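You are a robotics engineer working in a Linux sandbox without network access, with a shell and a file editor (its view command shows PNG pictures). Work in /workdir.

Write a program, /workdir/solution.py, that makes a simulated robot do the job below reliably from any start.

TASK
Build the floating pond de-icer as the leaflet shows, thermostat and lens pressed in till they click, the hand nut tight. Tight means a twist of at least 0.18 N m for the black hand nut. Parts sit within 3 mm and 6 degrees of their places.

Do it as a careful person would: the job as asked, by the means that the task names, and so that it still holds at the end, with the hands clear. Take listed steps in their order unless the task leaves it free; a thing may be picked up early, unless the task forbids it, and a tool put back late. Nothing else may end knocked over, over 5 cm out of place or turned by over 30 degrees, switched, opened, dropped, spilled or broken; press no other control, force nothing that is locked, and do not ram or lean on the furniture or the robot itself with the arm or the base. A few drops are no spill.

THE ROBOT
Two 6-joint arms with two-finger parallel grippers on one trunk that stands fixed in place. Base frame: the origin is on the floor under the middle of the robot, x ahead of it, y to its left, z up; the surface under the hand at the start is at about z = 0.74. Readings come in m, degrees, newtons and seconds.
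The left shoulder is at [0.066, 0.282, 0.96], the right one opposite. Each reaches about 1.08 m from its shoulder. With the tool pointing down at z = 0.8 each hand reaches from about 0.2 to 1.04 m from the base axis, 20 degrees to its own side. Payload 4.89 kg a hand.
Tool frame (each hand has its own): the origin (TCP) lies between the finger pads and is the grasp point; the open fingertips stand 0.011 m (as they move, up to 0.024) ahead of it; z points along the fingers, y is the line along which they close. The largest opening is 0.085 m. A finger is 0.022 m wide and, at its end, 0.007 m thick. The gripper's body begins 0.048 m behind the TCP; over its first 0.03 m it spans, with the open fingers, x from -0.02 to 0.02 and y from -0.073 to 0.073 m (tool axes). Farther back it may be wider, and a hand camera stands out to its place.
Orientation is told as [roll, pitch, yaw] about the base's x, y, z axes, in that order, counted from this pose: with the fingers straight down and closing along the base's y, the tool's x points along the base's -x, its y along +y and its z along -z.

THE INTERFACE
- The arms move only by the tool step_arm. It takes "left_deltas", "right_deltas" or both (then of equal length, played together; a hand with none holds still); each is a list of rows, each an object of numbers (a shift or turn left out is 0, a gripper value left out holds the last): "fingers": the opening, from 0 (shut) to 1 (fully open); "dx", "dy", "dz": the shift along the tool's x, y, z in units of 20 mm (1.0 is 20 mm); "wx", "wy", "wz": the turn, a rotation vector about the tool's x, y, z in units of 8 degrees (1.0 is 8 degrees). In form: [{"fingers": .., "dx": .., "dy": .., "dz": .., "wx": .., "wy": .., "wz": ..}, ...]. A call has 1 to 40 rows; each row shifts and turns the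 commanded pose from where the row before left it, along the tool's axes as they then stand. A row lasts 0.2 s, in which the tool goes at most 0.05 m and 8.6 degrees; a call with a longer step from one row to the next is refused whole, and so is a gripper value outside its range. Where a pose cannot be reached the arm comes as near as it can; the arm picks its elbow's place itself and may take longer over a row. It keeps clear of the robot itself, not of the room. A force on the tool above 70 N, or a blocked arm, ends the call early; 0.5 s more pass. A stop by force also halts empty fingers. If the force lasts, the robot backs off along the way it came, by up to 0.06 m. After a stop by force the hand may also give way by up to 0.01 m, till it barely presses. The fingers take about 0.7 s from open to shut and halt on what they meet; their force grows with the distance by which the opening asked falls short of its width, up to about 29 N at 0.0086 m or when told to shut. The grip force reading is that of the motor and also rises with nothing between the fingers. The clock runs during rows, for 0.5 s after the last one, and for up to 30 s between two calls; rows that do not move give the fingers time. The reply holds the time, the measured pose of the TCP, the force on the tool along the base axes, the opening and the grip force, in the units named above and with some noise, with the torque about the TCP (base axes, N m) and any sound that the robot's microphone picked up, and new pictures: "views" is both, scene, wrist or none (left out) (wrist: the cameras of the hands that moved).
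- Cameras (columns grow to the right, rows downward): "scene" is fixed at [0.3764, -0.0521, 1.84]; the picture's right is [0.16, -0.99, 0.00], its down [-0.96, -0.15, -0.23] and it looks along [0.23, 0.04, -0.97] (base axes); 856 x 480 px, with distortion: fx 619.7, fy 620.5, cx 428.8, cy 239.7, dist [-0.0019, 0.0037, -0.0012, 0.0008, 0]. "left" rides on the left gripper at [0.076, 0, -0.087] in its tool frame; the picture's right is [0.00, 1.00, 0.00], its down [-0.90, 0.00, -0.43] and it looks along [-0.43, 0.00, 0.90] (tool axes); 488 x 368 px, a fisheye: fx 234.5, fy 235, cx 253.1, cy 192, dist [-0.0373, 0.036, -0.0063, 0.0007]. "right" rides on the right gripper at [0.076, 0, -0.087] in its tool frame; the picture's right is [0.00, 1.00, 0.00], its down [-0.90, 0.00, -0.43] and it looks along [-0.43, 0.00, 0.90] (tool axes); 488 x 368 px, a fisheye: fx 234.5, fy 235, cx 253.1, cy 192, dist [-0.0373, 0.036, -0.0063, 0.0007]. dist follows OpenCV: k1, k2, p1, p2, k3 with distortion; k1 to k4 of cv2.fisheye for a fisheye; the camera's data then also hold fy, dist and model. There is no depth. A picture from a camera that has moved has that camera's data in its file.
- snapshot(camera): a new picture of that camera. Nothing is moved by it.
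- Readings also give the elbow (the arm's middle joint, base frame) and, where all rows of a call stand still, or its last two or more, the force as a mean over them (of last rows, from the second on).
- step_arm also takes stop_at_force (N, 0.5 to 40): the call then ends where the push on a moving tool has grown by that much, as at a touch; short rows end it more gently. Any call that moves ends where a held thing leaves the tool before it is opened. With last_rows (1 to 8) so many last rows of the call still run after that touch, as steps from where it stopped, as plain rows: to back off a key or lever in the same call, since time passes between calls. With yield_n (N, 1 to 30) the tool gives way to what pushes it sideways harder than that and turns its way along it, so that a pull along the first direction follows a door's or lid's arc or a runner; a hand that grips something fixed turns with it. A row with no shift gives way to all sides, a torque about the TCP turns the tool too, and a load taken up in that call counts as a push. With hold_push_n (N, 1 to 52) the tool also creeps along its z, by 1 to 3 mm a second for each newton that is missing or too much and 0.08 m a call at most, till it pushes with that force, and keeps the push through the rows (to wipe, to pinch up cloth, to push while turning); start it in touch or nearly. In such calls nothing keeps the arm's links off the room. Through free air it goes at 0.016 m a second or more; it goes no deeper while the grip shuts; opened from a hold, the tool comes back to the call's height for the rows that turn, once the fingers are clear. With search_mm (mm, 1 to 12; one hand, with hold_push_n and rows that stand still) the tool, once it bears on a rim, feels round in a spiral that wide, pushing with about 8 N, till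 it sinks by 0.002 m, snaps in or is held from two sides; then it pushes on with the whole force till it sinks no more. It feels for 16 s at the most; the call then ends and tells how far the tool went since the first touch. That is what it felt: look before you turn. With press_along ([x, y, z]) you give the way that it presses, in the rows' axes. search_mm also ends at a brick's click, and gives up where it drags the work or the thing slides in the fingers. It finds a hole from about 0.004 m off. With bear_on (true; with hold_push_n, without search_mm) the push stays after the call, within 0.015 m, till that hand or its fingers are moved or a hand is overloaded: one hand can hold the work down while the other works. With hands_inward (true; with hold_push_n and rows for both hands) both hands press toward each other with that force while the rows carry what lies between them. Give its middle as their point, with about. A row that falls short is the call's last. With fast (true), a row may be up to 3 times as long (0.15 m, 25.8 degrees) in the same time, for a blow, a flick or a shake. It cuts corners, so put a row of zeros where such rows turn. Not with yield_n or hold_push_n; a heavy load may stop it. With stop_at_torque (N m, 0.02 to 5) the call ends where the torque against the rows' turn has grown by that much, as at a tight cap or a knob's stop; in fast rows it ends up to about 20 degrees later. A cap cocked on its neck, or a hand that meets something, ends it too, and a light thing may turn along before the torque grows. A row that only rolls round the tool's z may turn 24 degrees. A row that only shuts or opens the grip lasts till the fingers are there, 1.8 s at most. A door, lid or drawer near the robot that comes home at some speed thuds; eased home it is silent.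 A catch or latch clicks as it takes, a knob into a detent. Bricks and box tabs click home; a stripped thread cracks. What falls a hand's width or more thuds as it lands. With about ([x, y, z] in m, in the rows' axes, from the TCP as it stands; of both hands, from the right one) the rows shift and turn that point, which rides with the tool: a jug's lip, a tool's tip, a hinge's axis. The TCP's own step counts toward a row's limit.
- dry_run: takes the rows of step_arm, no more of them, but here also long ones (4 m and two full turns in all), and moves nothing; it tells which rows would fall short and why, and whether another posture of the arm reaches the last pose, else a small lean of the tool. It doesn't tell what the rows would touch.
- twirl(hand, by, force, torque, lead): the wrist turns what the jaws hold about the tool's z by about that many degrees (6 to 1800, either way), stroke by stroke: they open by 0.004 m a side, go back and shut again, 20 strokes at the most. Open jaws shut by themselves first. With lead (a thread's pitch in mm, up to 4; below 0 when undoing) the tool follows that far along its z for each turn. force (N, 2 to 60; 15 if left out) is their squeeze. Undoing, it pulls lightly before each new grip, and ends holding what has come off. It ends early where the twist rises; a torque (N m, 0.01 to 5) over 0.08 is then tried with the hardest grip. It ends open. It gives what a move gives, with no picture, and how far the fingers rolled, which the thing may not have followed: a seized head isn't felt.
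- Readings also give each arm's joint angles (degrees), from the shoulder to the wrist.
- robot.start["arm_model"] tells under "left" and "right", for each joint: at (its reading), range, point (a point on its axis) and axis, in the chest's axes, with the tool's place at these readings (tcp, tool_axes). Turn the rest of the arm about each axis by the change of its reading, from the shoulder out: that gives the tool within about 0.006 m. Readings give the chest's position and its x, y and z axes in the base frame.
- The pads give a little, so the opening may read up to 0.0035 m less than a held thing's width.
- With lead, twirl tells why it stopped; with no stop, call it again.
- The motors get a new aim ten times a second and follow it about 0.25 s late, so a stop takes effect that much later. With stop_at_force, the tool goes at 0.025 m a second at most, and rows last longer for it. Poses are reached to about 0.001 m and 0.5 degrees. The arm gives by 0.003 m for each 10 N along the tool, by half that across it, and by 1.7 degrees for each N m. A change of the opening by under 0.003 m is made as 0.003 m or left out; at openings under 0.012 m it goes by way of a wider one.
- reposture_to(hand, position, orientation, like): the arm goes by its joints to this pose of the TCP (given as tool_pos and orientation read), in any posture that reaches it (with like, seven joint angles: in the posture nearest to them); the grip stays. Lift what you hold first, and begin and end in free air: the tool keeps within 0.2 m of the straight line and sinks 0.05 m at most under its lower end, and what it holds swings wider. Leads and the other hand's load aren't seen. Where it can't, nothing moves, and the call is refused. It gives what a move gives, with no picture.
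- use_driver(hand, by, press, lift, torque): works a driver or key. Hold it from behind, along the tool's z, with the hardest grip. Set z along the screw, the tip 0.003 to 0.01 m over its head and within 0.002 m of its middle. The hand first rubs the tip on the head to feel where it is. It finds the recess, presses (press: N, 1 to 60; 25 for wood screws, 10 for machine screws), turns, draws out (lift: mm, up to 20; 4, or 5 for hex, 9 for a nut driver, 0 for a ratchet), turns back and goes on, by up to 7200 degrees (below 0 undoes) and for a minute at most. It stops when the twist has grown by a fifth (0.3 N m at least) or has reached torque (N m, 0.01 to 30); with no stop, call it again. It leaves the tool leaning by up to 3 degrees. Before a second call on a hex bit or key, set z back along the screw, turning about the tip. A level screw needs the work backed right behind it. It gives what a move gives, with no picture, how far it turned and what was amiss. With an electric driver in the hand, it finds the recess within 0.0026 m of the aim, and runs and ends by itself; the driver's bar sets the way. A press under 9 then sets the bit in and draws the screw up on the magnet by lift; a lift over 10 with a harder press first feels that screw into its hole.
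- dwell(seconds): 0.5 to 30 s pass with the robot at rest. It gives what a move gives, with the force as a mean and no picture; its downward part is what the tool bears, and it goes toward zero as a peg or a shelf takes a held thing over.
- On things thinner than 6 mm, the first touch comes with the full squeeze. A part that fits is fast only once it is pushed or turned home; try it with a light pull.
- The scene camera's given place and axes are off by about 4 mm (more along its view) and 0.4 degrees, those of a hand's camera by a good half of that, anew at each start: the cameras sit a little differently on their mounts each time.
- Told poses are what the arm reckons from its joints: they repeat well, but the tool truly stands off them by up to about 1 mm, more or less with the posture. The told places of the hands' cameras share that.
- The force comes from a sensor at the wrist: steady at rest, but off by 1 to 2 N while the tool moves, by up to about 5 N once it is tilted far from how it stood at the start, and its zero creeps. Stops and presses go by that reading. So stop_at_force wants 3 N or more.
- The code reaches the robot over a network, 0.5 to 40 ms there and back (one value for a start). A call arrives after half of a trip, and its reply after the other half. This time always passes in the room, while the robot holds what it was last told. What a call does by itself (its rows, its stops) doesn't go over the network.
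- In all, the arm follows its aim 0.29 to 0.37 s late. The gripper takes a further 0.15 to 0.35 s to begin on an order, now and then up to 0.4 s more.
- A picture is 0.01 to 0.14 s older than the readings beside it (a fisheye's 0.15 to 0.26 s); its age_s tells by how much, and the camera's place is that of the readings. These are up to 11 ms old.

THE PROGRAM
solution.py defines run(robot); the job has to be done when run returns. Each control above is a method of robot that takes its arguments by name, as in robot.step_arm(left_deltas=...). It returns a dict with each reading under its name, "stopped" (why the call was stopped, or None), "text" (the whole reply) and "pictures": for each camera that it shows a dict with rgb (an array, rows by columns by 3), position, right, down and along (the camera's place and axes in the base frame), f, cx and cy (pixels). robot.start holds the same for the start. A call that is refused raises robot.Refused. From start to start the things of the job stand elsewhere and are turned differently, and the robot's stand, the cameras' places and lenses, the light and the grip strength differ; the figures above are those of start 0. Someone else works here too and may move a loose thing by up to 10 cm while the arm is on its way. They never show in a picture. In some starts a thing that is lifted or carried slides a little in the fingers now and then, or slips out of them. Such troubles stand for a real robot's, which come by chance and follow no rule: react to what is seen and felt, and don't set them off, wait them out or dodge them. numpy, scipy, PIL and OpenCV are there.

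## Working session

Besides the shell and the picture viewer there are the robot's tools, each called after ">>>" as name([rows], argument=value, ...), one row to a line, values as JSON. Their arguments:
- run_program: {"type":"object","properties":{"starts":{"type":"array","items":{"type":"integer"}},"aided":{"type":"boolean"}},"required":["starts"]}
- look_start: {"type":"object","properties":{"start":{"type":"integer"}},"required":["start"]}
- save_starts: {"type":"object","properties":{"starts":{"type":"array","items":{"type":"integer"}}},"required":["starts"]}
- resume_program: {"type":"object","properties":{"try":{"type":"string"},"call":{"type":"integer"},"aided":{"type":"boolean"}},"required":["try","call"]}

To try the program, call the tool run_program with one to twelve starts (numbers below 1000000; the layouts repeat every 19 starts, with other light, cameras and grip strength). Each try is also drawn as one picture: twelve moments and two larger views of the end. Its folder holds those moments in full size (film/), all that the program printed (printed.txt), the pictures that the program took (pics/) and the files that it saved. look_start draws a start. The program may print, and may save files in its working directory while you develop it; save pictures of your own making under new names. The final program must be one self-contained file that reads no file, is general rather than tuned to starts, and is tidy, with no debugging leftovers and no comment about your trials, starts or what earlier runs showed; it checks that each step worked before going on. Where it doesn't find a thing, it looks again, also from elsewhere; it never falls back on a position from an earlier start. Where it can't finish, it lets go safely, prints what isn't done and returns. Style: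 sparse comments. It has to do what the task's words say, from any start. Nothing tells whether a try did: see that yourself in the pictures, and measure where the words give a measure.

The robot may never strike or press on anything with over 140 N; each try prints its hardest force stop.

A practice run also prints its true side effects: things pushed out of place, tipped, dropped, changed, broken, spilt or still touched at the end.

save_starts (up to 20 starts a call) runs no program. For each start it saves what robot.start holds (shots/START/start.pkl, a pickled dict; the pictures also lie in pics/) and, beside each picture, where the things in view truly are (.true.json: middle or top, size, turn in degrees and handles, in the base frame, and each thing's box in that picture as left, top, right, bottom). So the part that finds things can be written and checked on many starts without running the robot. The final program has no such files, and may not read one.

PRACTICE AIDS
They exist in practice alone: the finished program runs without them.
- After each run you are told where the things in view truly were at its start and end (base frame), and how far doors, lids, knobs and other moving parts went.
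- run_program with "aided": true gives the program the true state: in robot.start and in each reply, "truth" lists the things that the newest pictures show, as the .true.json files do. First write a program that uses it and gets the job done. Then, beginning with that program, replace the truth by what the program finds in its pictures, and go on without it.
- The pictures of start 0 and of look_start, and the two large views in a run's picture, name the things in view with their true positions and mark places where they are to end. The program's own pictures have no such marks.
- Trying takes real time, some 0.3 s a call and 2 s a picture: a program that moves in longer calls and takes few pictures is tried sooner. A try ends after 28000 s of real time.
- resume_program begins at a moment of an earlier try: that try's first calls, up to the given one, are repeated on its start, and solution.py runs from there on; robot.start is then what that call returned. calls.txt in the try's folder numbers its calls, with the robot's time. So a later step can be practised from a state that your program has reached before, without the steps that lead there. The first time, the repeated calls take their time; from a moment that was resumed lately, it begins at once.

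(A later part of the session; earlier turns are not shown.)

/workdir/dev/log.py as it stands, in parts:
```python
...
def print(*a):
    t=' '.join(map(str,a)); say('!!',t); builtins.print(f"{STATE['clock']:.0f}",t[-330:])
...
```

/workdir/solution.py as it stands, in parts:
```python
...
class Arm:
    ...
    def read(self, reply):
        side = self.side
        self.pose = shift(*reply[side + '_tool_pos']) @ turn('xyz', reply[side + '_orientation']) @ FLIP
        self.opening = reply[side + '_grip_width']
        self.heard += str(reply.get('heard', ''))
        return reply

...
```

View /workdir/runs/052_start148/film.png

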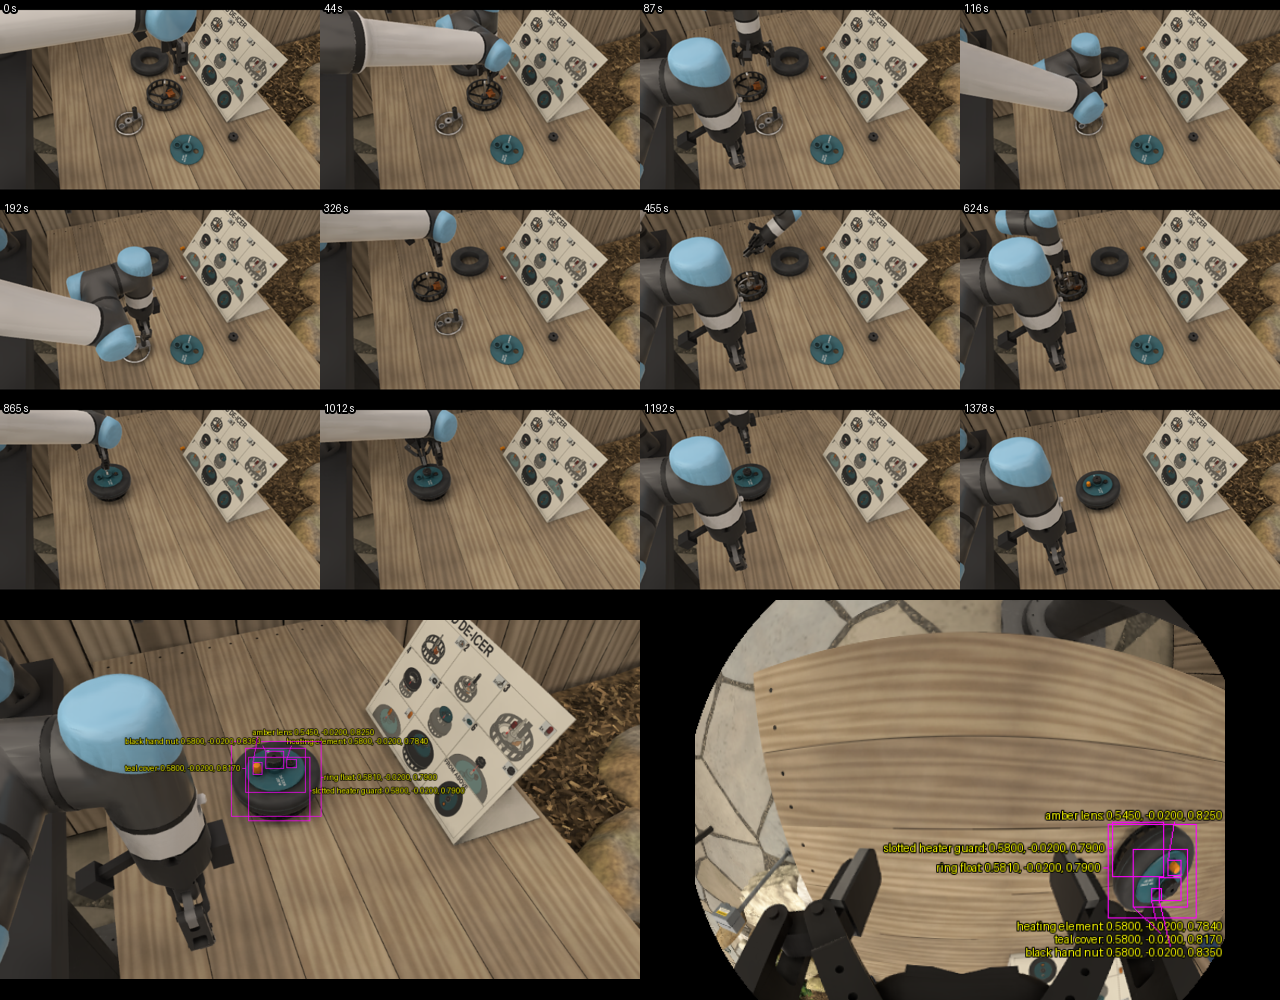

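```bash
cd /workdir && cmp solution.py runs/052_start141/solution.py && echo same && python3 - <<'E'
import ast,re,collections
s=open('solution.py').read()
t=ast.parse(s)
defs=[]
for n in ast.walk(t):
    if isinstance(n,(ast.FunctionDef,ast.ClassDef)): defs.append(n.name)
for n in t.body:
    if isinstance(n,ast.Assign):
        for x in n.targets:
            for y in ast.walk(x):
                if isinstance(y,ast.Name): defs.append(y.id)
    if isinstance(n,(ast.Import,ast.ImportFrom)):
        for a in n.names: defs.append(a.asname or a.name)
for d in sorted(set(defs)):
    if len(re.findall(r'\b'+re.escape(d)+r'\b',s))<2: print('unused',d)
for f in ast.walk(t):
    if isinstance(f,ast.FunctionDef):
        st={n.id for n in ast.walk(f) if isinstance(n,ast.Name) and isinstance(n.ctx,ast.Store)}
        ld={n.id for n in ast.walk(f) if isinstance(n,ast.Name) and isinstance(n.ctx,ast.Load)}
        u=st-ld-{'_'}
        a={x.arg for x in f.args.args}-ld-{'self'}
        if u or a: print(f.name,u,a)
E
grep -n "open(\|print(\|truth\|pickle\|imwrite\|sleep" solution.py; sed -n 1,540p solution.py
```

```text
same
unused run
1469:                print(f'Trying again: {setback}.')
1486:                print(f'Clearing away: {trouble}.')
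1832:            print(f'The {name} is down and has had the full push, but no click was heard.')
1910:        print(f'Not done: {", ".join(job.undone)} ({trouble}).')
"""Builds the floating pond de-icer: element, thermostat, float, cover, hand nut, lens."""
import collections
import functools
import itertools
import math
from typing import NamedTuple

import cv2
import numpy as np
from scipy.spatial.transform import Rotation

MM = 0.001
TABLE, TABLE_WIDTH = 0.74, 1.3
FLIP, UPSIDE_DOWN = np.diag([-1.0, 1.0, -1.0, 1.0]), np.diag([1.0, -1.0, -1.0, 1.0])


class Unfinished(Exception):
    """The job cannot go on."""


class Setback(Exception):
    """One attempt at a step failed; the step may be tried again."""


class Blocked(Setback):
    """An arm met something on a way that seemed free."""


class Missing(Setback):
    """A part shows in no view of the table."""


# ---------------------------------------------------------------- poses

def shift(x=0.0, y=0.0, z=0.0):
    pose = np.eye(4)
    pose[:3, 3] = x, y, z
    return pose


def turn(axis, degrees):
    pose = np.eye(4)
    pose[:3, :3] = Rotation.from_euler(axis, degrees, degrees=True).as_matrix()
    return pose


def nudge(step):
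    """Pose from a shift and a rotation vector."""
    pose = shift(*step[:3])
    pose[:3, :3] = Rotation.from_rotvec(step[3:]).as_matrix()
    return pose


def nudges(steps):
    poses = np.tile(np.eye(4), (len(steps), 1, 1))
    poses[:, :3, 3] = steps[:, :3]
    poses[:, :3, :3] = Rotation.from_rotvec(steps[:, 3:]).as_matrix()
    return poses


def step_of(pose):
    return np.r_[pose[:3, 3], Rotation.from_matrix(pose[:3, :3]).as_rotvec()]


def raised(pose, height):
    return shift(z=height) @ pose


def at_least(pose, height):
    return raised(pose, max(0.0, TABLE + height - pose[2, 3]))


def inv(pose):
    return np.linalg.inv(pose)


def apply(pose, points):
    return np.asarray(points) @ pose[:3, :3].T + pose[:3, 3]


def placed(x, y, height=0.0, yaw=0.0):
    return shift(x, y, TABLE + height) @ turn('z', yaw)


def heading(vector):
    return math.degrees(math.atan2(vector[1], vector[0]))


def wrap(degrees, period=360.0):
    return (degrees + period / 2) % period - period / 2


def angle_between(a, b):
    return math.degrees(math.atan2(np.linalg.norm(np.cross(a, b)), np.dot(a, b)))


def apart(a, b):
    """Level distance between two poses."""
    return float(np.linalg.norm(a[:2, 3] - b[:2, 3]))


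def tip_reach(opening):
    """How far the fingertips stand ahead of the TCP."""
    return float(np.interp(opening / MM, [0, 16, 34, 46, 60, 73, 85],
                           [24, 24.5, 23.5, 21.9, 19, 15.4, 11])) * MM


# ---------------------------------------------------------------- shapes (given in mm)

class Shape:
    """Rings and boxes that hide things, with the edges that a camera sees on them."""

    SPACING = 2.0

    def __init__(self):
        self.rings, self.boxes, self.walls, self.tyres = [], [], [], []
        self.points, self.tangents = np.zeros((0, 3)), np.zeros((0, 3))

    def ring(self, inner, outer, z0, z1, x=0.0):
        self.rings.append(np.array([x, inner, outer, z0, z1]) * MM)
        return self

    def box(self, low, high):
        self.boxes.append((np.minimum(low, high) * MM, np.maximum(low, high) * MM))
        return self

    def curve(self, points):
        points = np.asarray(points, float) * MM
        steps = np.diff(points, axis=0)
        self.points = np.vstack([self.points, points[:-1] + steps / 2])
        self.tangents = np.vstack([self.tangents, steps / np.linalg.norm(steps, axis=1)[:, None]])
        return self

    def circle(self, radius, z, x=0.0, lobes=0.0):
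        count = int(np.clip(2 * np.pi * radius / 1.5, 24, 110))
        a = np.linspace(0, 2 * np.pi, count + 1)
        r = radius / math.cos(np.pi / count) + lobes * np.cos(8 * a)
        return self.curve(np.stack([x + r * np.cos(a), r * np.sin(a), np.full_like(a, z)], 1))

    def line(self, start, end):
        count = max(2, int(math.dist(start, end) / self.SPACING))
        return self.curve(np.linspace(start, end, count + 1))

    def wall(self, radius, z0, z1, x=0.0):
        """A round wall, seen as two lines."""
        self.walls.append(np.array([x, radius, z0, z1]) * MM)
        return self

    def tyre(self, inner, outer, z0, z1, corner):
        """A ring with rounded corners, seen as two outlines."""
        self.tyres.append(np.array([inner, outer, z0, z1, corner]) * MM)
        return self

    def edges(self, eye):
        points, tangents = [self.points], [self.tangents]
        for x, radius, z0, z1 in self.walls:
            towards = math.atan2(eye[1], eye[0] - x)
            spread = math.acos(min(1.0, radius / max(math.hypot(eye[0] - x, eye[1]), 1e-9)))
            z = np.arange(z0 + 0.75 * MM, z1, 1.5 * MM)
            for a in (towards - spread, towards + spread):
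                points.append(np.stack(np.broadcast_arrays(
                    x + radius * math.cos(a), radius * math.sin(a), z), 1))
                tangents.append(np.tile([0.0, 0.0, 1.0], (len(z), 1)))
        a = np.linspace(0, 2 * np.pi, 100, endpoint=False)
        radial = np.stack([np.cos(a), np.sin(a), 0 * a], 1)
        for inner, outer, z0, z1, corner in self.tyres:
            for side, centre in ((1, outer - corner), (-1, inner + corner)):
                rim = radial * centre + [0, 0, (z0 + z1) / 2]
                for _ in range(3):
                    sight = eye - rim
                    normal = side * np.stack([sight[:, 2], -(sight * radial).sum(1)])
                    normal /= np.linalg.norm(normal, axis=0)
                    rim = radial * (centre + corner * normal[0])[:, None]
                    rim[:, 2] = np.where(normal[1] > 0, z1 - corner, z0 + corner) + corner * normal[1]
                points.append(rim)
                tangents.append(np.cross([0, 0, 1], radial))
        return np.vstack(points), np.vstack(tangents)

    def contains(self, points, margin=0.0):
        x, y, z = np.moveaxis(points, -1, 0)
        inside = np.zeros(x.shape, bool)
        for cx, inner, outer, z0, z1 in self.rings:
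            r = np.hypot(x - cx, y)
            inside |= ((r < outer + margin) & (z > z0 - margin) & (z < z1 + margin)
                       & (r > inner - margin if inner else True))
        for low, high in self.boxes:
            inside |= ((points > low - margin) & (points < high + margin)).all(-1)
        for inner, outer, z0, z1, corner in self.tyres:
            r = np.hypot(x, y)
            inside |= np.hypot(r - np.clip(r, inner + corner, outer - corner),
                               z - np.clip(z, z0 + corner, z1 - corner)) < corner + margin
        return inside

    def cloud(self, spacing=0.011):
        """Points over the surface of the rings and boxes."""
        def steps(low, high):
            return np.linspace(low, high, 2 + int((high - low) / spacing))

        points = []
        for low, high in self.boxes:
            block = np.array(list(itertools.product(*map(steps, low, high))))
            points += list(block[((block == low) | (block == high)).any(1)])
        for x, inner, outer, z0, z1 in self.rings:
            points += [(x + r * math.cos(s / r), r * math.sin(s / r), z) for z in (z0, z1)
                       for r in steps(inner + 1e-4, outer) for s in steps(0, 2 * np.pi * r)]
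        return np.reshape(points, (-1, 3))


def guard_shape():
    s = Shape().ring(65.5, 73, 0, 36).ring(0, 5, 0, 101).ring(0, 15, 0, 10)
    s.box((13.5, -14.3, 0), (43, 14.3, 11))
    s.circle(73, 36).circle(65.5, 36).circle(73, 0).circle(15, 10).wall(5, 20, 88)
    s.line((13.5, -14, 11), (13.5, 14, 11)).line((43, -11, 11), (43, 11, 11))
    for side in (1, -1):
        s.box((20, side * 11.5, 0), (43, side * 14.3, 18))
        s.line((20, side * 14.3, 18), (43, side * 14.3, 18))
        for a in (45, 135, 225, 315):
            s.line(*apply(turn('z', a), [(20, side * 3.5, 3), (57, side * 3.5, 3)]))
    return s


def element_shape():
    s = Shape().ring(5.4, 14, 0, 22.5).ring(8.6, 11.6, 0, 16, -31).ring(0, 8.5, 0, 69, 32.5)
    s.ring(48, 55, 0, 6).box((12, -11, 0), (54, 11, 15)).box((-40, -6, 0), (-10, 6, 8))
    s.circle(14, 22.5).circle(5.2, 22.5).circle(11.6, 16, -31).circle(8.9, 16, -31)
    s.circle(8.5, 68.5, 32.5).circle(8.5, 15, 32.5).wall(8.5, 15, 68, 32.5)
    s.line((15, 11, 15), (54, 11, 15)).line((15, -11, 15), (54, -11, 15))
    return s.line((54, -11, 15), (54, 11, 15))


def cover_shape():
    s = Shape().ring(0, 58, 0, 4).ring(5.5, 17, 0, 17).ring(8.4, 11.4, 0, 11, -35)
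    s.circle(58, 4).circle(58, 0).circle(17, 17).circle(5.5, 17).circle(9.7, 4, 33)
    return s.circle(11.4, 11, -35).circle(8.3, 11, -35)


def nut_shape():
    s = Shape().ring(3.5, 15.3, -2.5, 8.5).ring(3.5, 8.3, -9.5, -2.5)
    s.circle(16.2, 8.5, lobes=0.7).circle(16.2, -2.5, lobes=0.7).circle(4.1, 9.5).wall(16.2, -2.5, 8.5)
    return s.circle(8.3, -9.5).circle(3.8, -9.5).wall(8.3, -9.5, -4.5)


def gripper_shape(opening):
    s = Shape().box((-22, -75, -150), (22, 75, -45))
    half, tip = opening / MM / 2, tip_reach(opening) / MM
    for side in (1, -1):
        s.box((-12, side * (half - 0.5), tip + 1), (12, side * (half + 9), tip - 40))
        s.box((-15, side * (half + 4), tip - 18), (15, side * (half + 17), tip - 45))
        s.box((-21, side * (half - 3), tip - 38), (21, side * (half + 34), -50))
    return s


@functools.lru_cache
def hand_cloud(opening_mm):
    """Gripper, camera and wrist."""
    hand = gripper_shape(opening_mm * MM).box((20, -25, -125), (108, 25, -78))
    return hand.box((-48, -48, -300), (48, 48, -125)).cloud()


class Small:
    """A small round part that may stand, lie or stand on its top.

    Its sections, from the top down, each have a paint and a profile of (radius, z) about its middle.
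    """

    def __init__(self, *sections):
        angles = np.linspace(0, 2 * np.pi, 32, endpoint=False)
        self.paints = [paint for paint, _ in sections]
        self.sections = [np.array([(r * math.cos(a), r * math.sin(a), z) for r, z in profile for a in angles]) * MM
                         for _, profile in sections]
        self.length = np.ptp(np.vstack(self.sections)[:, 2])

    def rise(self, pose):
        """How high its middle is when it rests turned like this."""
        return -(np.vstack(self.sections) @ pose[2, :3]).min()


SMALLS = {
    'thermostat': Small(('red', [(8, -1.2), (8, 12.5)]), ('grey', [(8, -12.5), (8, -1.2)])),
    'lens': Small(('amber', [(8, -11), (8, 8), (6.5, 11)])),
    'nut': Small(('dark', [(16.3, -4.5), (16.3, 9.5)]), ('amber', [(8.3, -9.5), (8.3, -4.5)])),
}
PLUGS = ('thermostat', 'lens')

SHAPES = {
    'guard': guard_shape(),
    'element': element_shape(),
    'thermostat': Shape().ring(0, 8, -12.5, 12.5),
    'float': Shape().tyre(43.5, 87.8, 0.5, 38, 9.5),
    'cover': cover_shape(),
    'nut': nut_shape(),
    'lens': Shape().ring(0, 8, -11, 11),
}

# the room that a thing takes, however it is turned
BULKS = {
    'float': Shape().ring(0, 88, 0, 38),
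    'guard': Shape().ring(0, 73, 0, 36).ring(0, 6, 0, 101),
    'cover': Shape().ring(0, 58, 0, 4).ring(0, 46, 0, 17),
    'element': Shape().ring(0, 55, 0, 22).ring(0, 42, 0, 70),
    'nut': Shape().ring(0, 18, -12, 16),
    'thermostat': Shape().ring(0, 15, -15, 15),
    'lens': Shape().ring(0, 14, -14, 14),
}
POST = Shape().ring(0, 80, 0, 1000)
LEAFLET, LEAFLET_LEAN = Shape().box((0, -212, 0), (200, 212, 308)), 29


def radius_of(name):
    return BULKS[name].rings[0][2]


# ---------------------------------------------------------------- pictures and edge fitting

def ramp(values, zero, one):
    return np.clip((values - zero) / (one - zero), 0, 1)


def grid(centre, half, step, height):
    """Level grid of points; x runs down the rows."""
    steps = np.arange(-round(half / step), round(half / step) + 1) * step
    return np.stack(np.broadcast_arrays(centre[0] + steps[:, None], centre[1] + steps, TABLE + height), -1)


class View:
    """A hand camera's picture, with the camera's pose and the gripper in front of it."""

    def __init__(self, picture, correction, gripper, wood=None):
        self.rgb = np.ascontiguousarray(picture['rgb'][..., :3])
        self.focal = np.array([picture['f'], picture['fy']])
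        self.centre = np.array([picture['cx'], picture['cy']])
        self.dist = picture['dist']
        u, _, vt = np.linalg.svd(np.stack([picture[k] for k in ('right', 'down', 'along')], 1))
        self.told = shift(*picture['position'])
        self.told[:3, :3] = u @ vt
        self.correction, self.gripper, self.wood = correction, gripper, wood
        root = np.sqrt(self.rgb.astype(np.float32))
        grey = root.mean(2, keepdims=True)
        self.tone = (2 * root - grey) * np.float32(12 / np.percentile(grey, 70))

    @property
    def pose(self):
        return self.told @ nudge(self.correction)

    def project(self, points):
        x, y, z = np.moveaxis(apply(inv(self.pose), points), -1, 0)
        r = np.hypot(x, y) + 1e-12
        t = np.arctan2(r, z)
        gain = t * np.polyval([*self.dist[3::-1], 1.0], t * t) / r
        return np.stack([x * gain, y * gain], -1) * self.focal + self.centre

    def in_frame(self, pixels):
        height, width = self.rgb.shape[:2]
        return (((pixels > 3) & (pixels < (width - 4, height - 4))).all(-1)
                & (np.linalg.norm(pixels - self.centre, axis=-1) < 1.02 * self.focal[0]))

    def sees(self, points, bodies=()):
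        sight = self.pose[:3, 3] - points
        sight /= np.linalg.norm(sight, axis=1)[:, None]
        depths = np.r_[1:10:1.0, 10:40:2.0, 40:200:4.0] * MM
        rays = points[:, None] + sight[:, None] * depths[:, None]
        seen = self.in_frame(self.project(points))
        for shape, pose in [self.gripper, *bodies]:
            seen &= ~shape.contains(apply(inv(pose), rays), -0.25 * MM).any(1)
        return seen

    def sample(self, image, pixels, order=cv2.INTER_LINEAR):
        pixels = pixels.astype(np.float32)
        return cv2.remap(image, pixels[..., 0], pixels[..., 1], order)

    def unhidden(self):
        """1 where the picture shows something other than the gripper."""
        rows, columns = np.indices(self.rgb.shape[:2])
        mask = self.in_frame(np.stack([columns, rows], -1)).astype(np.uint8)
        shape, pose = self.gripper
        for low, high in shape.boxes:
            points = np.array(list(itertools.product(*np.linspace(low, high, 6).T)))
            pixels = self.project(apply(pose, points)).round().astype(np.int32)
            cv2.fillConvexPoly(mask, cv2.convexHull(pixels), 0)
        return mask.astype(np.float32)

    def hues(self):
        """Log of red over green, of green over blue, and of the brightness."""
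        rgb = cv2.GaussianBlur(self.rgb.astype(np.float32), (0, 0), 0.6) + 8
        return np.log(np.dstack([rgb[..., :2] / rgb[..., 1:], rgb.mean(2)]))

    def wood_hue(self):
        """The hue of the table top, which fills most of what lies below the camera."""
        points = grid(self.pose[:2, 3] + (0.1, 0), 0.2, 0.01, 0)
        pixels = self.project(points)
        return np.median(self.sample(self.hues, pixels)[self.sample(self.unhidden, pixels) > 0.9], 0)[:2]

    def paints(self):
        """0..1 for each pixel and kind of surface, judged against the wood."""
        a, b, level = np.moveaxis(self.hues - np.float32([*self.wood, 0]), -1, 0)
        wood = ramp(np.hypot(a, b), 0.12, 0.06)
        lit = (wood > 0.5) & (self.unhidden > 0)
        level = level - (np.median(level[lit]) if lit.sum() > 2000 else np.percentile(level, 80))
        teal, warm = ramp(-a, 0.2, 0.35), ramp(a + b, 0.15, 0.4)
        grey = ramp(-a - b, 0.07, 0.18) * ramp(-a - b, 0.62, 0.5) * (1 - teal)
        wood = wood * ramp(level, -0.7, -0.45)
        return {'wood': wood, 'solid': 1 - wood, 'teal': teal, 'grey': grey,
                'dark': grey * ramp(-level, 0.15, 0.35), 'light': grey * ramp(level, -0.2, 0.05),
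                'red': ramp(a - b, 0.15, 0.35) * ramp(a, 0.05, 0.15) * ramp(b, 0.2, 0.1),
                'amber': warm * ramp(b - a, -0.1, 0.03), 'orange': warm * ramp(np.abs(a - b - 0.08), 0.3, 0.15)}

    def matte(self, paint):
        """The share of each pixel that red or amber covers, whatever the shading."""
        rgb = self.rgb.astype(np.float32)
        excess = rgb[..., 0] - (rgb[..., 1] * math.exp(self.wood[0]) + rgb[..., 2] * math.exp(sum(self.wood))) / 2
        near = np.ones((5, 5), np.uint8)
        peak = cv2.dilate(cv2.GaussianBlur(excess, (0, 0), 0.8), near)
        return np.clip(excess / np.maximum(peak, 12), 0, 1) * cv2.dilate(self.paints[paint], near)

    def tensor(self):
        gy, gx = np.gradient(cv2.GaussianBlur(self.tone, (0, 0), 0.7), axis=(0, 1))
        return np.stack([(gx * gx).sum(2), (gx * gy).sum(2), (gy * gy).sum(2)], -1)

    def edge_strength(self, pixels, normals):
        """0..1: how clearly an edge with that normal runs through these pixels."""
        xx, xy, yy = np.moveaxis(self.sample(self.tensor, pixels), -1, 0)
        nx, ny = normals[..., 0], normals[..., 1]
        across = np.maximum(nx * nx * xx + 2 * nx * ny * xy + ny * ny * yy, 0)
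        clear = np.maximum(across - 3 * (xx + yy - across), 0)
        return np.sqrt(clear / (clear + 1.0))

    def nearest_edges(self, pixels, normals, reach):
        """Distance along each normal to the likeliest edge, and its contrast."""
        t = np.arange(-reach - 1, reach + 1.01, 0.5)
        line = pixels[:, None] + normals[:, None] * t[:, None]
        side = (normals[:, ::-1] * (-1, 1))[:, None]
        profile = sum(self.sample(self.tone, line + k * side, cv2.INTER_CUBIC) for k in (-1, 0, 1)) / 3
        slope = np.linalg.norm(profile[:, 2:] - profile[:, :-2], axis=2)
        left, mid, right, t = slope[:, :-2], slope[:, 1:-1], slope[:, 2:], t[2:-2]
        merit = mid * ((mid >= left) & (mid > right)) * np.exp(-0.85 * (t / reach) ** 2)
        best = (np.arange(len(pixels)), merit.argmax(1))
        bend = np.minimum(left[best] - 2 * mid[best] + right[best], -1e-6)
        between = np.clip(0.25 * (left[best] - right[best]) / bend, -0.5, 0.5)
        return t[best[1]] + between, mid[best] * (merit[best] > 0)


class Trace:
    """The visible edge points of a shape in one view."""

    def __init__(self, view, shape, pose, bodies):
        points, tangents = shape.edges(apply(inv(pose), view.pose[:3, 3]))
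        seen = view.sees(apply(pose, points), [(shape, pose), *bodies])
        self.view, self.points, self.tangents = view, points[seen], tangents[seen]

    def project(self, pose):
        pixels = self.view.project(apply(pose, self.points))
        along = self.view.project(apply(pose, self.points + 1e-4 * self.tangents)) - pixels
        along /= np.linalg.norm(along, axis=1)[:, None] + 1e-12
        return pixels, along[:, ::-1] * (-1, 1)


def traces_of(views, shape, pose, bodies):
    traces = (Trace(view, shape, pose, bodies) for view in views)
    return [trace for trace in traces if len(trace.points) >= 10]


def search(views, shape, poses, bodies=()):
    """The pose among these whose edges the pictures show best, and its score."""
    poses = np.asarray(poses)
    scores, count = np.zeros(len(poses)), 0
    for trace in traces_of(views, shape, poses[len(poses) // 2], bodies):
        keep = slice(None, None, 1 + len(trace.points) // 220)
        ends = (trace.points[keep], trace.points[keep] + 1e-4 * trace.tangents[keep])
        here, there = (trace.view.project(p @ poses[:, :3, :3].transpose(0, 2, 1) + poses[:, None, :3, 3])
                       for p in ends)
        along = (there - here) / (np.linalg.norm(there - here, axis=2, keepdims=True) + 1e-12)
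        scores += trace.view.edge_strength(here, along[..., ::-1] * (-1, 1)).sum(1)
        count += here.shape[1]
    return poses[scores.argmax()], scores.max() / max(count, 1)


def poses_round(pose, frame, **spans):
    """Poses near this one; spans give (half range, step) in mm or degrees along the frame's axes."""
    axes = []
    for key in ('x', 'y', 'z', 'rx', 'ry', 'rz'):
        half, step = spans.get(key, (0, 1))
        count = int(round(half / step))
        axes.append(np.arange(-count, count + 1) * step * (MM if len(key) == 1 else np.pi / 180))
    return frame @ nudges(np.array(list(itertools.product(*axes)))) @ inv(frame) @ pose


def refine(views, shape, pose, frame, spread, bodies=(), calibrate=False, reaches=(2.5, 2, 1.5, 1.5)):
    """Fits a shape to the edges. Returns its pose and the share of its edges that were found.

    spread says how far (mm, degrees) it may move along the frame's axes. With calibrate,
    the correction that the views share is fitted too.
    """
    units = np.array([MM] * 3 + [np.pi / 180] * 3)
    prior = np.maximum(spread, 1e-4) * units
    local, state, match = inv(frame) @ pose, np.zeros(6), 0.0
    if calibrate:
        correction = views[0].correction
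        prior = np.r_[prior, np.array([3, 3, 5, 0.3, 0.3, 0.3]) * units]
    for reach in reaches:
        offsets, contrasts, slopes = [], [], []
        for trace in traces_of(views, shape, pose, bodies):
            view = trace.view
            pixels, normals = trace.project(pose)
            offset, contrast = view.nearest_edges(pixels, normals, reach)
            world = apply(pose, trace.points)
            slope = np.stack([((view.project(world + 1e-5 * axis) - pixels) * normals).sum(1) / 1e-5
                              for axis in np.eye(3)], 1)
            blocks = []
            for sign, origin in [(1, frame @ shift(*state[:3]))] + [(-1, view.pose)] * calibrate:
                blocks += [sign * slope @ origin[:3, :3],
                           sign * np.cross(world - origin[:3, 3], slope) @ origin[:3, :3]]
            offsets.append(offset)
            contrasts.append(contrast)
            slopes.append(np.hstack(blocks))
        if not offsets:
            return pose, 0.0
        offset, contrast, slope = np.concatenate(offsets), np.concatenate(contrasts), np.vstack(slopes)
        trust = np.clip((contrast - 0.3) / 1.5, 0, 1) / 0.8 ** 2
        known = np.r_[state, correction] if calibrate else state
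        step = np.zeros(len(prior))
        for _ in range(5):
            weight = trust / (1 + ((offset - slope @ step) / (0.3 * reach)) ** 2)
            step = np.linalg.solve(slope.T @ (slope * weight[:, None]) + np.diag(prior ** -2.0),
                                   slope.T @ (weight * offset) - known / prior ** 2)
        state += step[:6]
        if calibrate:
            correction += step[6:]
        pose = frame @ nudge(state) @ local
        match = np.mean((np.abs(offset - slope @ step) < 0.7) & (contrast > 0.6))
    return pose, match


# ---------------------------------------------------------------- finding things by colour

def band(inner, outer):
    return lambda x, y: (np.hypot(x, y) >= inner) & (np.hypot(x, y) <= outer)
```

```bash
cd /workdir && sed -n 1136,1430p solution.py
```

```text
# ---------------------------------------------------------------- handling parts

HOVER = 0.042
SAG = 0.025  # how far a part may slide down in the fingers
MATCH = 0.35
SURVEY = ((0.50, 0.25, 1.06, 0, 5), (0.76, 0.25, 1.08, 0, -10), (0.62, 0.30, 1.06, -70, 5), (0.58, 0.16, 1.0, 40, 0))


class Handler:
    """Finds, picks, carries and puts down the loose parts."""

    def __init__(self, robot):
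        self.arms = [Arm(robot, 'left'), Arm(robot, 'right')]
        self.bench = Bench()

    def other(self, arm):
        return self.arms[arm is self.arms[0]]

    def arm_for(self, pose):
        return self.arms[int(pose[1, 3] < 0)]

    def park(self, arm):
        home = arm.within(tool_at((0.40, arm.sign * 0.36, 0.98), 0))
        if apart(arm.aim, home) > 0.01:
            arm.move(arm.within(at_least(arm.aim, 0.2)), home, speed=0.04)

    def travel(self, arm, goal, opening=None):
        """Goes to the goal by the lowest straight way that is clear."""
        self.park(self.other(arm))
        hand = hand_cloud(round(max(arm.opening, opening or 0) / MM))
        load = apply(arm.grasp.hold, BULKS[arm.load].cloud()) if arm.load else hand[:0]
        for height in np.arange(0.04 if arm.load else 0.13, 0.3, 0.01):
            ends = [arm.within(at_least(pose, height)) for pose in (arm.aim, goal)]
            sweep = np.vstack([apply(raised(pose, -drop), cloud) for pose in [ends[0], *arm.path(*ends)]
                               for cloud, drop in ((hand, 0.008), (load, SAG))])
            if self.bench.clear(sweep, 0.012):
                break
        arm.move(*ends, goal, opening=opening)

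    def carry(self, arm, goal):
        """Carries the held part to just above the goal, over bare table where it can."""
        tool = raised(arm.grasp.tool(goal), SAG + 0.01)
        via = self.bench.detour(arm.load, arm.held()[:2, 3], goal[:2, 3])
        if via is not None:
            way = arm.path(arm.aim, tool)
            midway = way[len(way) // 2]
            self.travel(arm, arm.within(shift(*via - (midway @ arm.grasp.hold)[:2, 3], 0.01) @ midway))
        self.travel(arm, tool)

    def usable(self, arm, tool, opening, name):
        """Whether the hand gets to this pose and back without meeting anything but that part."""
        for pose in (tool, tool @ shift(z=-HOVER)):
            joints = arm.posture(pose).joints
            if not (arm.reaches(pose) and joints[:, 2].min() > TABLE + 2 * JOINT and self.bench.clear(joints, JOINT)
                    and self.bench.clear(apply(pose, hand_cloud(round(opening / MM))), 0.008, name)):
                return False
        return True

    def can_hold(self, arm, grasp, name, pose):
        return self.usable(arm, grasp.tool(pose), grasp.opening, name)

    def survey(self, names):
        """Looks over the table from more and more places until these parts are found."""
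        bench, views = self.bench, []
        for count, (x, y, z, yaw, lean) in enumerate(SURVEY):
            for arm in self.arms:
                goal = arm.within(tool_at((x, arm.sign * y, z), arm.sign * yaw, lean))
                arm.move(arm.within(at_least(arm.aim, 0.22)), goal, speed=0.045, opening=0.085)
            views += [arm.look() for arm in self.arms]
            if count == 0:
                continue
            chart = Chart(views, (0.72, 0), 0.75)
            if bench.leaflet is None:
                bench.measure(chart)
            if bench.leaflet is not None:
                self.arms[0].wall = bench.high[1]
                for name in BULKS:
                    if name not in bench.built and (pose := bench.spot(chart, name)) is not None:
                        bench.places[name] = pose
                if all(name in bench.places for name in names):
                    return
        if bench.leaflet is None or names[0] not in bench.places:
            raise Missing(f'the {names[0]} is nowhere to be seen')

    def glance(self, name):
        """Looks at a part from above, following it if it has moved. Returns the arm and its view."""
        bench = self.bench
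        for _ in range(4):
            if name not in bench.places:
                self.survey([name])
            last = bench.places[name]
            arm = self.arm_for(last)
            self.travel(arm, arm.within(tool_at(placed(*last[:2, 3])[:3, 3] + (0.03, 0, 0.15), 0)), 0.085)
            view = arm.look()
            chart = Chart([view], last[:2, 3], 0.36)
            del bench.places[name]
            for other, old in [(name, last), *bench.places.items()]:
                if other == name or chart.shows(old):
                    pose = bench.spot(chart, other, chart.distance(old) < 0.13)
                    if pose is not None and (other == name or apart(pose, old) > 0.02):
                        bench.places[other] = pose
            if name in bench.places and apart(bench.places[name], last) < 0.03:
                return arm, view
        raise Setback(f'the {name} does not stay in view')

    def locate(self, name):
        """Fits a loose part's whole pose. Returns the arm on its side."""
        bench = self.bench
        on_top = name in bench.places and bench.places[name][2, 2] < -0.9
        arm, view = self.glance(name)
        pose = bench.places[name]
        if name in PLUGS:
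            pitches = (90, 180 * on_top) if name == 'lens' else (90, 0, 180)  # from above, a lens's ends look alike
            pose, quality = fit_plug(view, name, pose, pitches)
            for yaw in (0, 45, -45, 90, -90, 135, -135):
                overhead = tool_at(footing(pose)[:3, 3] + (0, 0, 0.045), yaw) @ shift(-0.076)
                if self.usable(arm, overhead, 0.085, name):
                    self.travel(arm, overhead)
                    pose, quality = fit_plug(arm.look(), name, pose, pitches)
                    break
            fitted = quality > 0.7
        else:
            bodies = bench.bodies(name)
            pose, match = fit_nut(view, pose, bodies) if name == 'nut' else fit_turned(view, name, pose, bodies)
            fitted = match > MATCH or not arm.calibrated
        if not fitted:
            raise Setback(f'the {name} does not lie as expected')
        bench.places[name] = pose
        return arm

    def look_round(self, arm, pose):
        """Views of a place from four sides."""
        views = []
        for x, y, z, yaw in ((0, 0, 0.13, 0), (0.04, 0.03, 0.16, -70), (0.04, -0.03, 0.16, 70), (0.07, 0, 0.2, 0)):
            goal = arm.within(tool_at(pose[:3, 3] + (x, y, z), yaw))
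            if views:
                arm.move(goal)
            else:
                self.travel(arm, goal, 0.085)
            views.append(arm.look())
        return views

    def calibrate(self, arm, guard):
        """Fits the camera's place on the hand to views of the guard. Returns the guard's pose."""
        views = self.look_round(arm, guard)
        guard, _ = fit_level(views[0], 'guard', guard, span=8, twist=5)
        guard, match = refine(views, SHAPES['guard'], guard, footing(guard), [9, 9, 0, 0, 0, 9], calibrate=True,
                              reaches=(7, 6, 5, 4, 3, 2.5, 2, 1.5, 1.5, 1.5))
        arm.calibrated = match > 0.42
        if not arm.calibrated:
            arm.correction[:] = 0
            raise Setback('the views of the guard disagree')
        return guard

    def study(self, arm, name):
        """Checks and refines a part's place from close by. Returns by how much its reverse fits better."""
        view, pose, doubt = arm.look(), self.bench.places[name], 0.0
        if name in PLUGS:
            outline = Outline(view, name, pose, with_metal=True)
            pose, rating = outline.settle(pose)
            doubt = outline.settle(pose @ UPSIDE_DOWN, 1)[1] - rating
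            fitted = rating > 0.6 * outline.full
        elif fallen(name, pose):
            hidden = len(Trace(view, SHAPES[name], pose, ()).points) < 50
            fitted = hidden or refine([view], SHAPES[name], pose, pose, [2] * 6)[1] > 0.2
        else:
            pose, match = fit_level(view, name, pose, self.bench.bodies(name), 4, 5 * (name != 'float'))
            fitted = match > (MATCH if name in KEYED else 0.25)
        if not fitted:
            raise Setback(f'the {name} has moved')
        self.bench.places[name] = pose
        return doubt

    def pick(self, arm, name, grasp):
        places = self.bench.places
        self.travel(arm, grasp.tool(places[name]) @ shift(z=-HOVER * (1 + fallen(name, places[name]))), grasp.opening)
        doubt = self.study(arm, name)
        arm.move(grasp.tool(places[name]) @ shift(z=-HOVER))
        if arm.feel(grasp.tool(places[name]), 5, 0.004):
            raise Setback(f'the hand met something on its way to the {name}')
        if doubt + self.study(arm, name) > 2 and not lying(places[name]):
            places[name] = places[name] @ UPSIDE_DOWN
            raise Setback(f'the {name} stands on its other end')
        arm.move(grasp.tool(places[name]))
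        arm.grip(0)
        hold = inv(arm.pose) @ places[name]
        hold[1, 3] = grasp.hold[1, 3]  # the fingers centre what they close on
        arm.load, arm.grasp = name, grasp._replace(hold=hold)
        if not arm.holds():
            arm.grip(grasp.opening)
            raise Setback(f'the {name} is not in the grip')
        del places[name]
        arm.move(raised(arm.aim, 0.02), speed=0.01)

    def put(self, arm, goal):
        self.carry(arm, goal)
        arm.feel(raised(arm.grasp.tool(goal), -0.004), 3.5, 0.002)
        self.bench.places[arm.load], arm.load = goal, None
        arm.grip(arm.grasp.opening)
        arm.move(arm.aim @ shift(z=-HOVER), speed=0.01)

    def handy_spots(self, arm, name):
        if name == 'guard':
            return self.bench.free_spots(name, (0.56, 0), 0.1)[:12]
        spots = self.bench.free_spots(name, (0.5, arm.sign * 0.25), radius_of(name) + 0.025)
        return [spot for spot in spots if spot[1] * arm.sign > 0.05][:24]

    def mounting_grasp(self, arm, name, pose):
        for grasp in grasps(arm, name, pose, True):
            if self.can_hold(arm, grasp, name, pose) and (
                    name not in KEYED or self.bench.work is None or arm.reaches(grasp.tool(self.bench.seat(name)))):
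                return grasp
        return None

    def tippings(self, arm, name, pose):
        """Grasps and goals that stand a lying part up, or lay one down that stands on its top."""
        spots = [pose[:2, 3]] * int(pose[0, 3] < 0.8) + self.handy_spots(arm, name)
        for yaw in [heading(pose[:3, 2])] if lying(pose) else range(-135, 136, 45):
            flip = np.eye(4) if lying(pose) else inv(resting(name, *pose[:2, 3], yaw, 0)) @ pose
            grasp = slanted_grasp(name, resting(name, 0, 0, 0, 90))
            grasp = grasp._replace(hold=grasp.hold @ flip)
            if self.can_hold(arm, grasp, name, pose):
                for spot, change in itertools.product(spots, (0, 45, -45)):
                    goal = resting(name, *spot, yaw + change, 0 if lying(pose) else 90) @ flip
                    if self.can_hold(arm, grasp, name, goal) and (lying(goal) or self.mounting_grasp(arm, name, goal)):
                        yield grasp, goal

    def shifts(self, arm, name, pose):
        """Grasps and goals that bring a part to a place from which it is easy to take further."""
        options = [grasp for grasp in grasps(arm, name, pose, False) if self.can_hold(arm, grasp, name, pose)]
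        for spot in self.handy_spots(arm, name):
            if lying(pose):
                pitch = angle_between(pose[:3, 2], (0, 0, 1))
                goals = [resting(name, *spot, arm.sign * yaw, pitch) for yaw in (45, 90, 0, -45, -90)]
                goals = (goal for goal in goals if any(self.tippings(arm, name, goal)))
            else:
                goals = [placed(*spot) @ inv(footing(pose)) @ pose]
                goals = (goal for goal in goals if self.mounting_grasp(arm, name, goal))
            for goal in goals:
                yield from ((grasp, goal) for grasp in options if self.can_hold(arm, grasp, name, goal))

    def rightings(self, arm, name, pose):
        """Grasps and goals that set a fallen big part on the table, flat or leaning so little that it settles flat."""
        bodies, spots, rated = [(SHAPES[name], pose), *self.bench.bodies()], self.handy_spots(arm, name), []
        for side, yaw, lean in itertools.product((1, -1), range(-180, 180, 15), range(-90, 91, 15)):
            grasp = grasp_of(placed(0, 0), np.multiply(GRIPS[name], (1, side, 1, 1, 1)), yaw, lean)
            tool = grasp.tool(pose)
            cost = angle_between(tool[:3, 2], (0, 0, -1)) + 0.8 * abs(lean) + 0.1 * abs(arm.posture(tool).roll)
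            rated.append((cost, grasp, tool, np.clip(lean, -55, 55)))
        for _, grasp, tool, lean in sorted(rated, key=lambda entry: entry[0]):
            way = [tool @ shift(z=-k * HOVER / 2) for k in range(4)]
            hand = np.vstack([apply(step, hand_cloud(round(grasp.opening / MM))) for step in way])
            if all(self.usable(arm, step, grasp.opening, 'all') for step in way[::2]) and not any(
                    shape.contains(apply(inv(place), hand), 2 * MM).any() for shape, place in bodies):
                for spot, yaw in itertools.product(spots, (0, 45, -45, 90, -90, 135, -135)):
                    goal = tool_at((0, 0, 0), yaw, lean) @ grasp.hold
                    goal = placed(*spot - goal[:2, 3], -apply(goal, BULKS[name].cloud())[:, 2].min()) @ goal
                    if self.can_hold(arm, grasp, name, goal):
                        yield grasp, goal

    def relocate(self, arm, name):
        """Moves a part to where it is easier to take. Returns whether there was a way."""
        pose = self.bench.places[name]
        for arm in (arm, self.other(arm))[:1 + (self.other(arm).calibrated and abs(pose[1, 3]) < 0.25)]:
            tippings = self.tippings(arm, name, pose) if not upright(pose) else ()
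            for grasp, goal in itertools.chain(tippings, self.shifts(arm, name, pose)):
                self.pick(arm, name, grasp)
                self.put(arm, goal)
                return True
        return False

    def on_table(self, arm, spots, pose):
        """The held part, turned as in this pose, at the first of these spots where it can be set down; or None."""
        rise = SMALLS[arm.load].rise(pose) if arm.load in SMALLS else 0
        goals = (shift(*np.r_[spot, TABLE + rise] - pose[:3, 3]) @ pose for spot in spots)
        return next((goal for goal in goals if self.can_hold(arm, arm.grasp, arm.load, goal)), None)

    def recover(self):
        """Lifts the hands clear and puts down what they still hold."""
        bench = self.bench
        for arm in self.arms:
            if arm.holds():
                if bench.built and apart(arm.held(), bench.work) < 0.1:
                    arm.move(raised(arm.aim, max(0.0, TABLE + 0.135 - arm.held()[2, 3])), speed=0.01)
                spots = bench.free_spots(arm.load, arm.held()[:2, 3], radius_of(arm.load) + 0.025)
                goal = self.on_table(arm, self.handy_spots(arm, arm.load) + spots, arm.held())
                if goal is None:
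                    raise Unfinished(f'there is no room for the {arm.load}')
                self.put(arm, goal)
            elif arm.load:
                bench.places[arm.load], arm.load = placed(*arm.held()[:2, 3]), None
            if arm.aim[2, 3] < TABLE + 0.155:
                arm.move(arm.within(at_least(arm.aim, 0.16)), speed=0.015)
```

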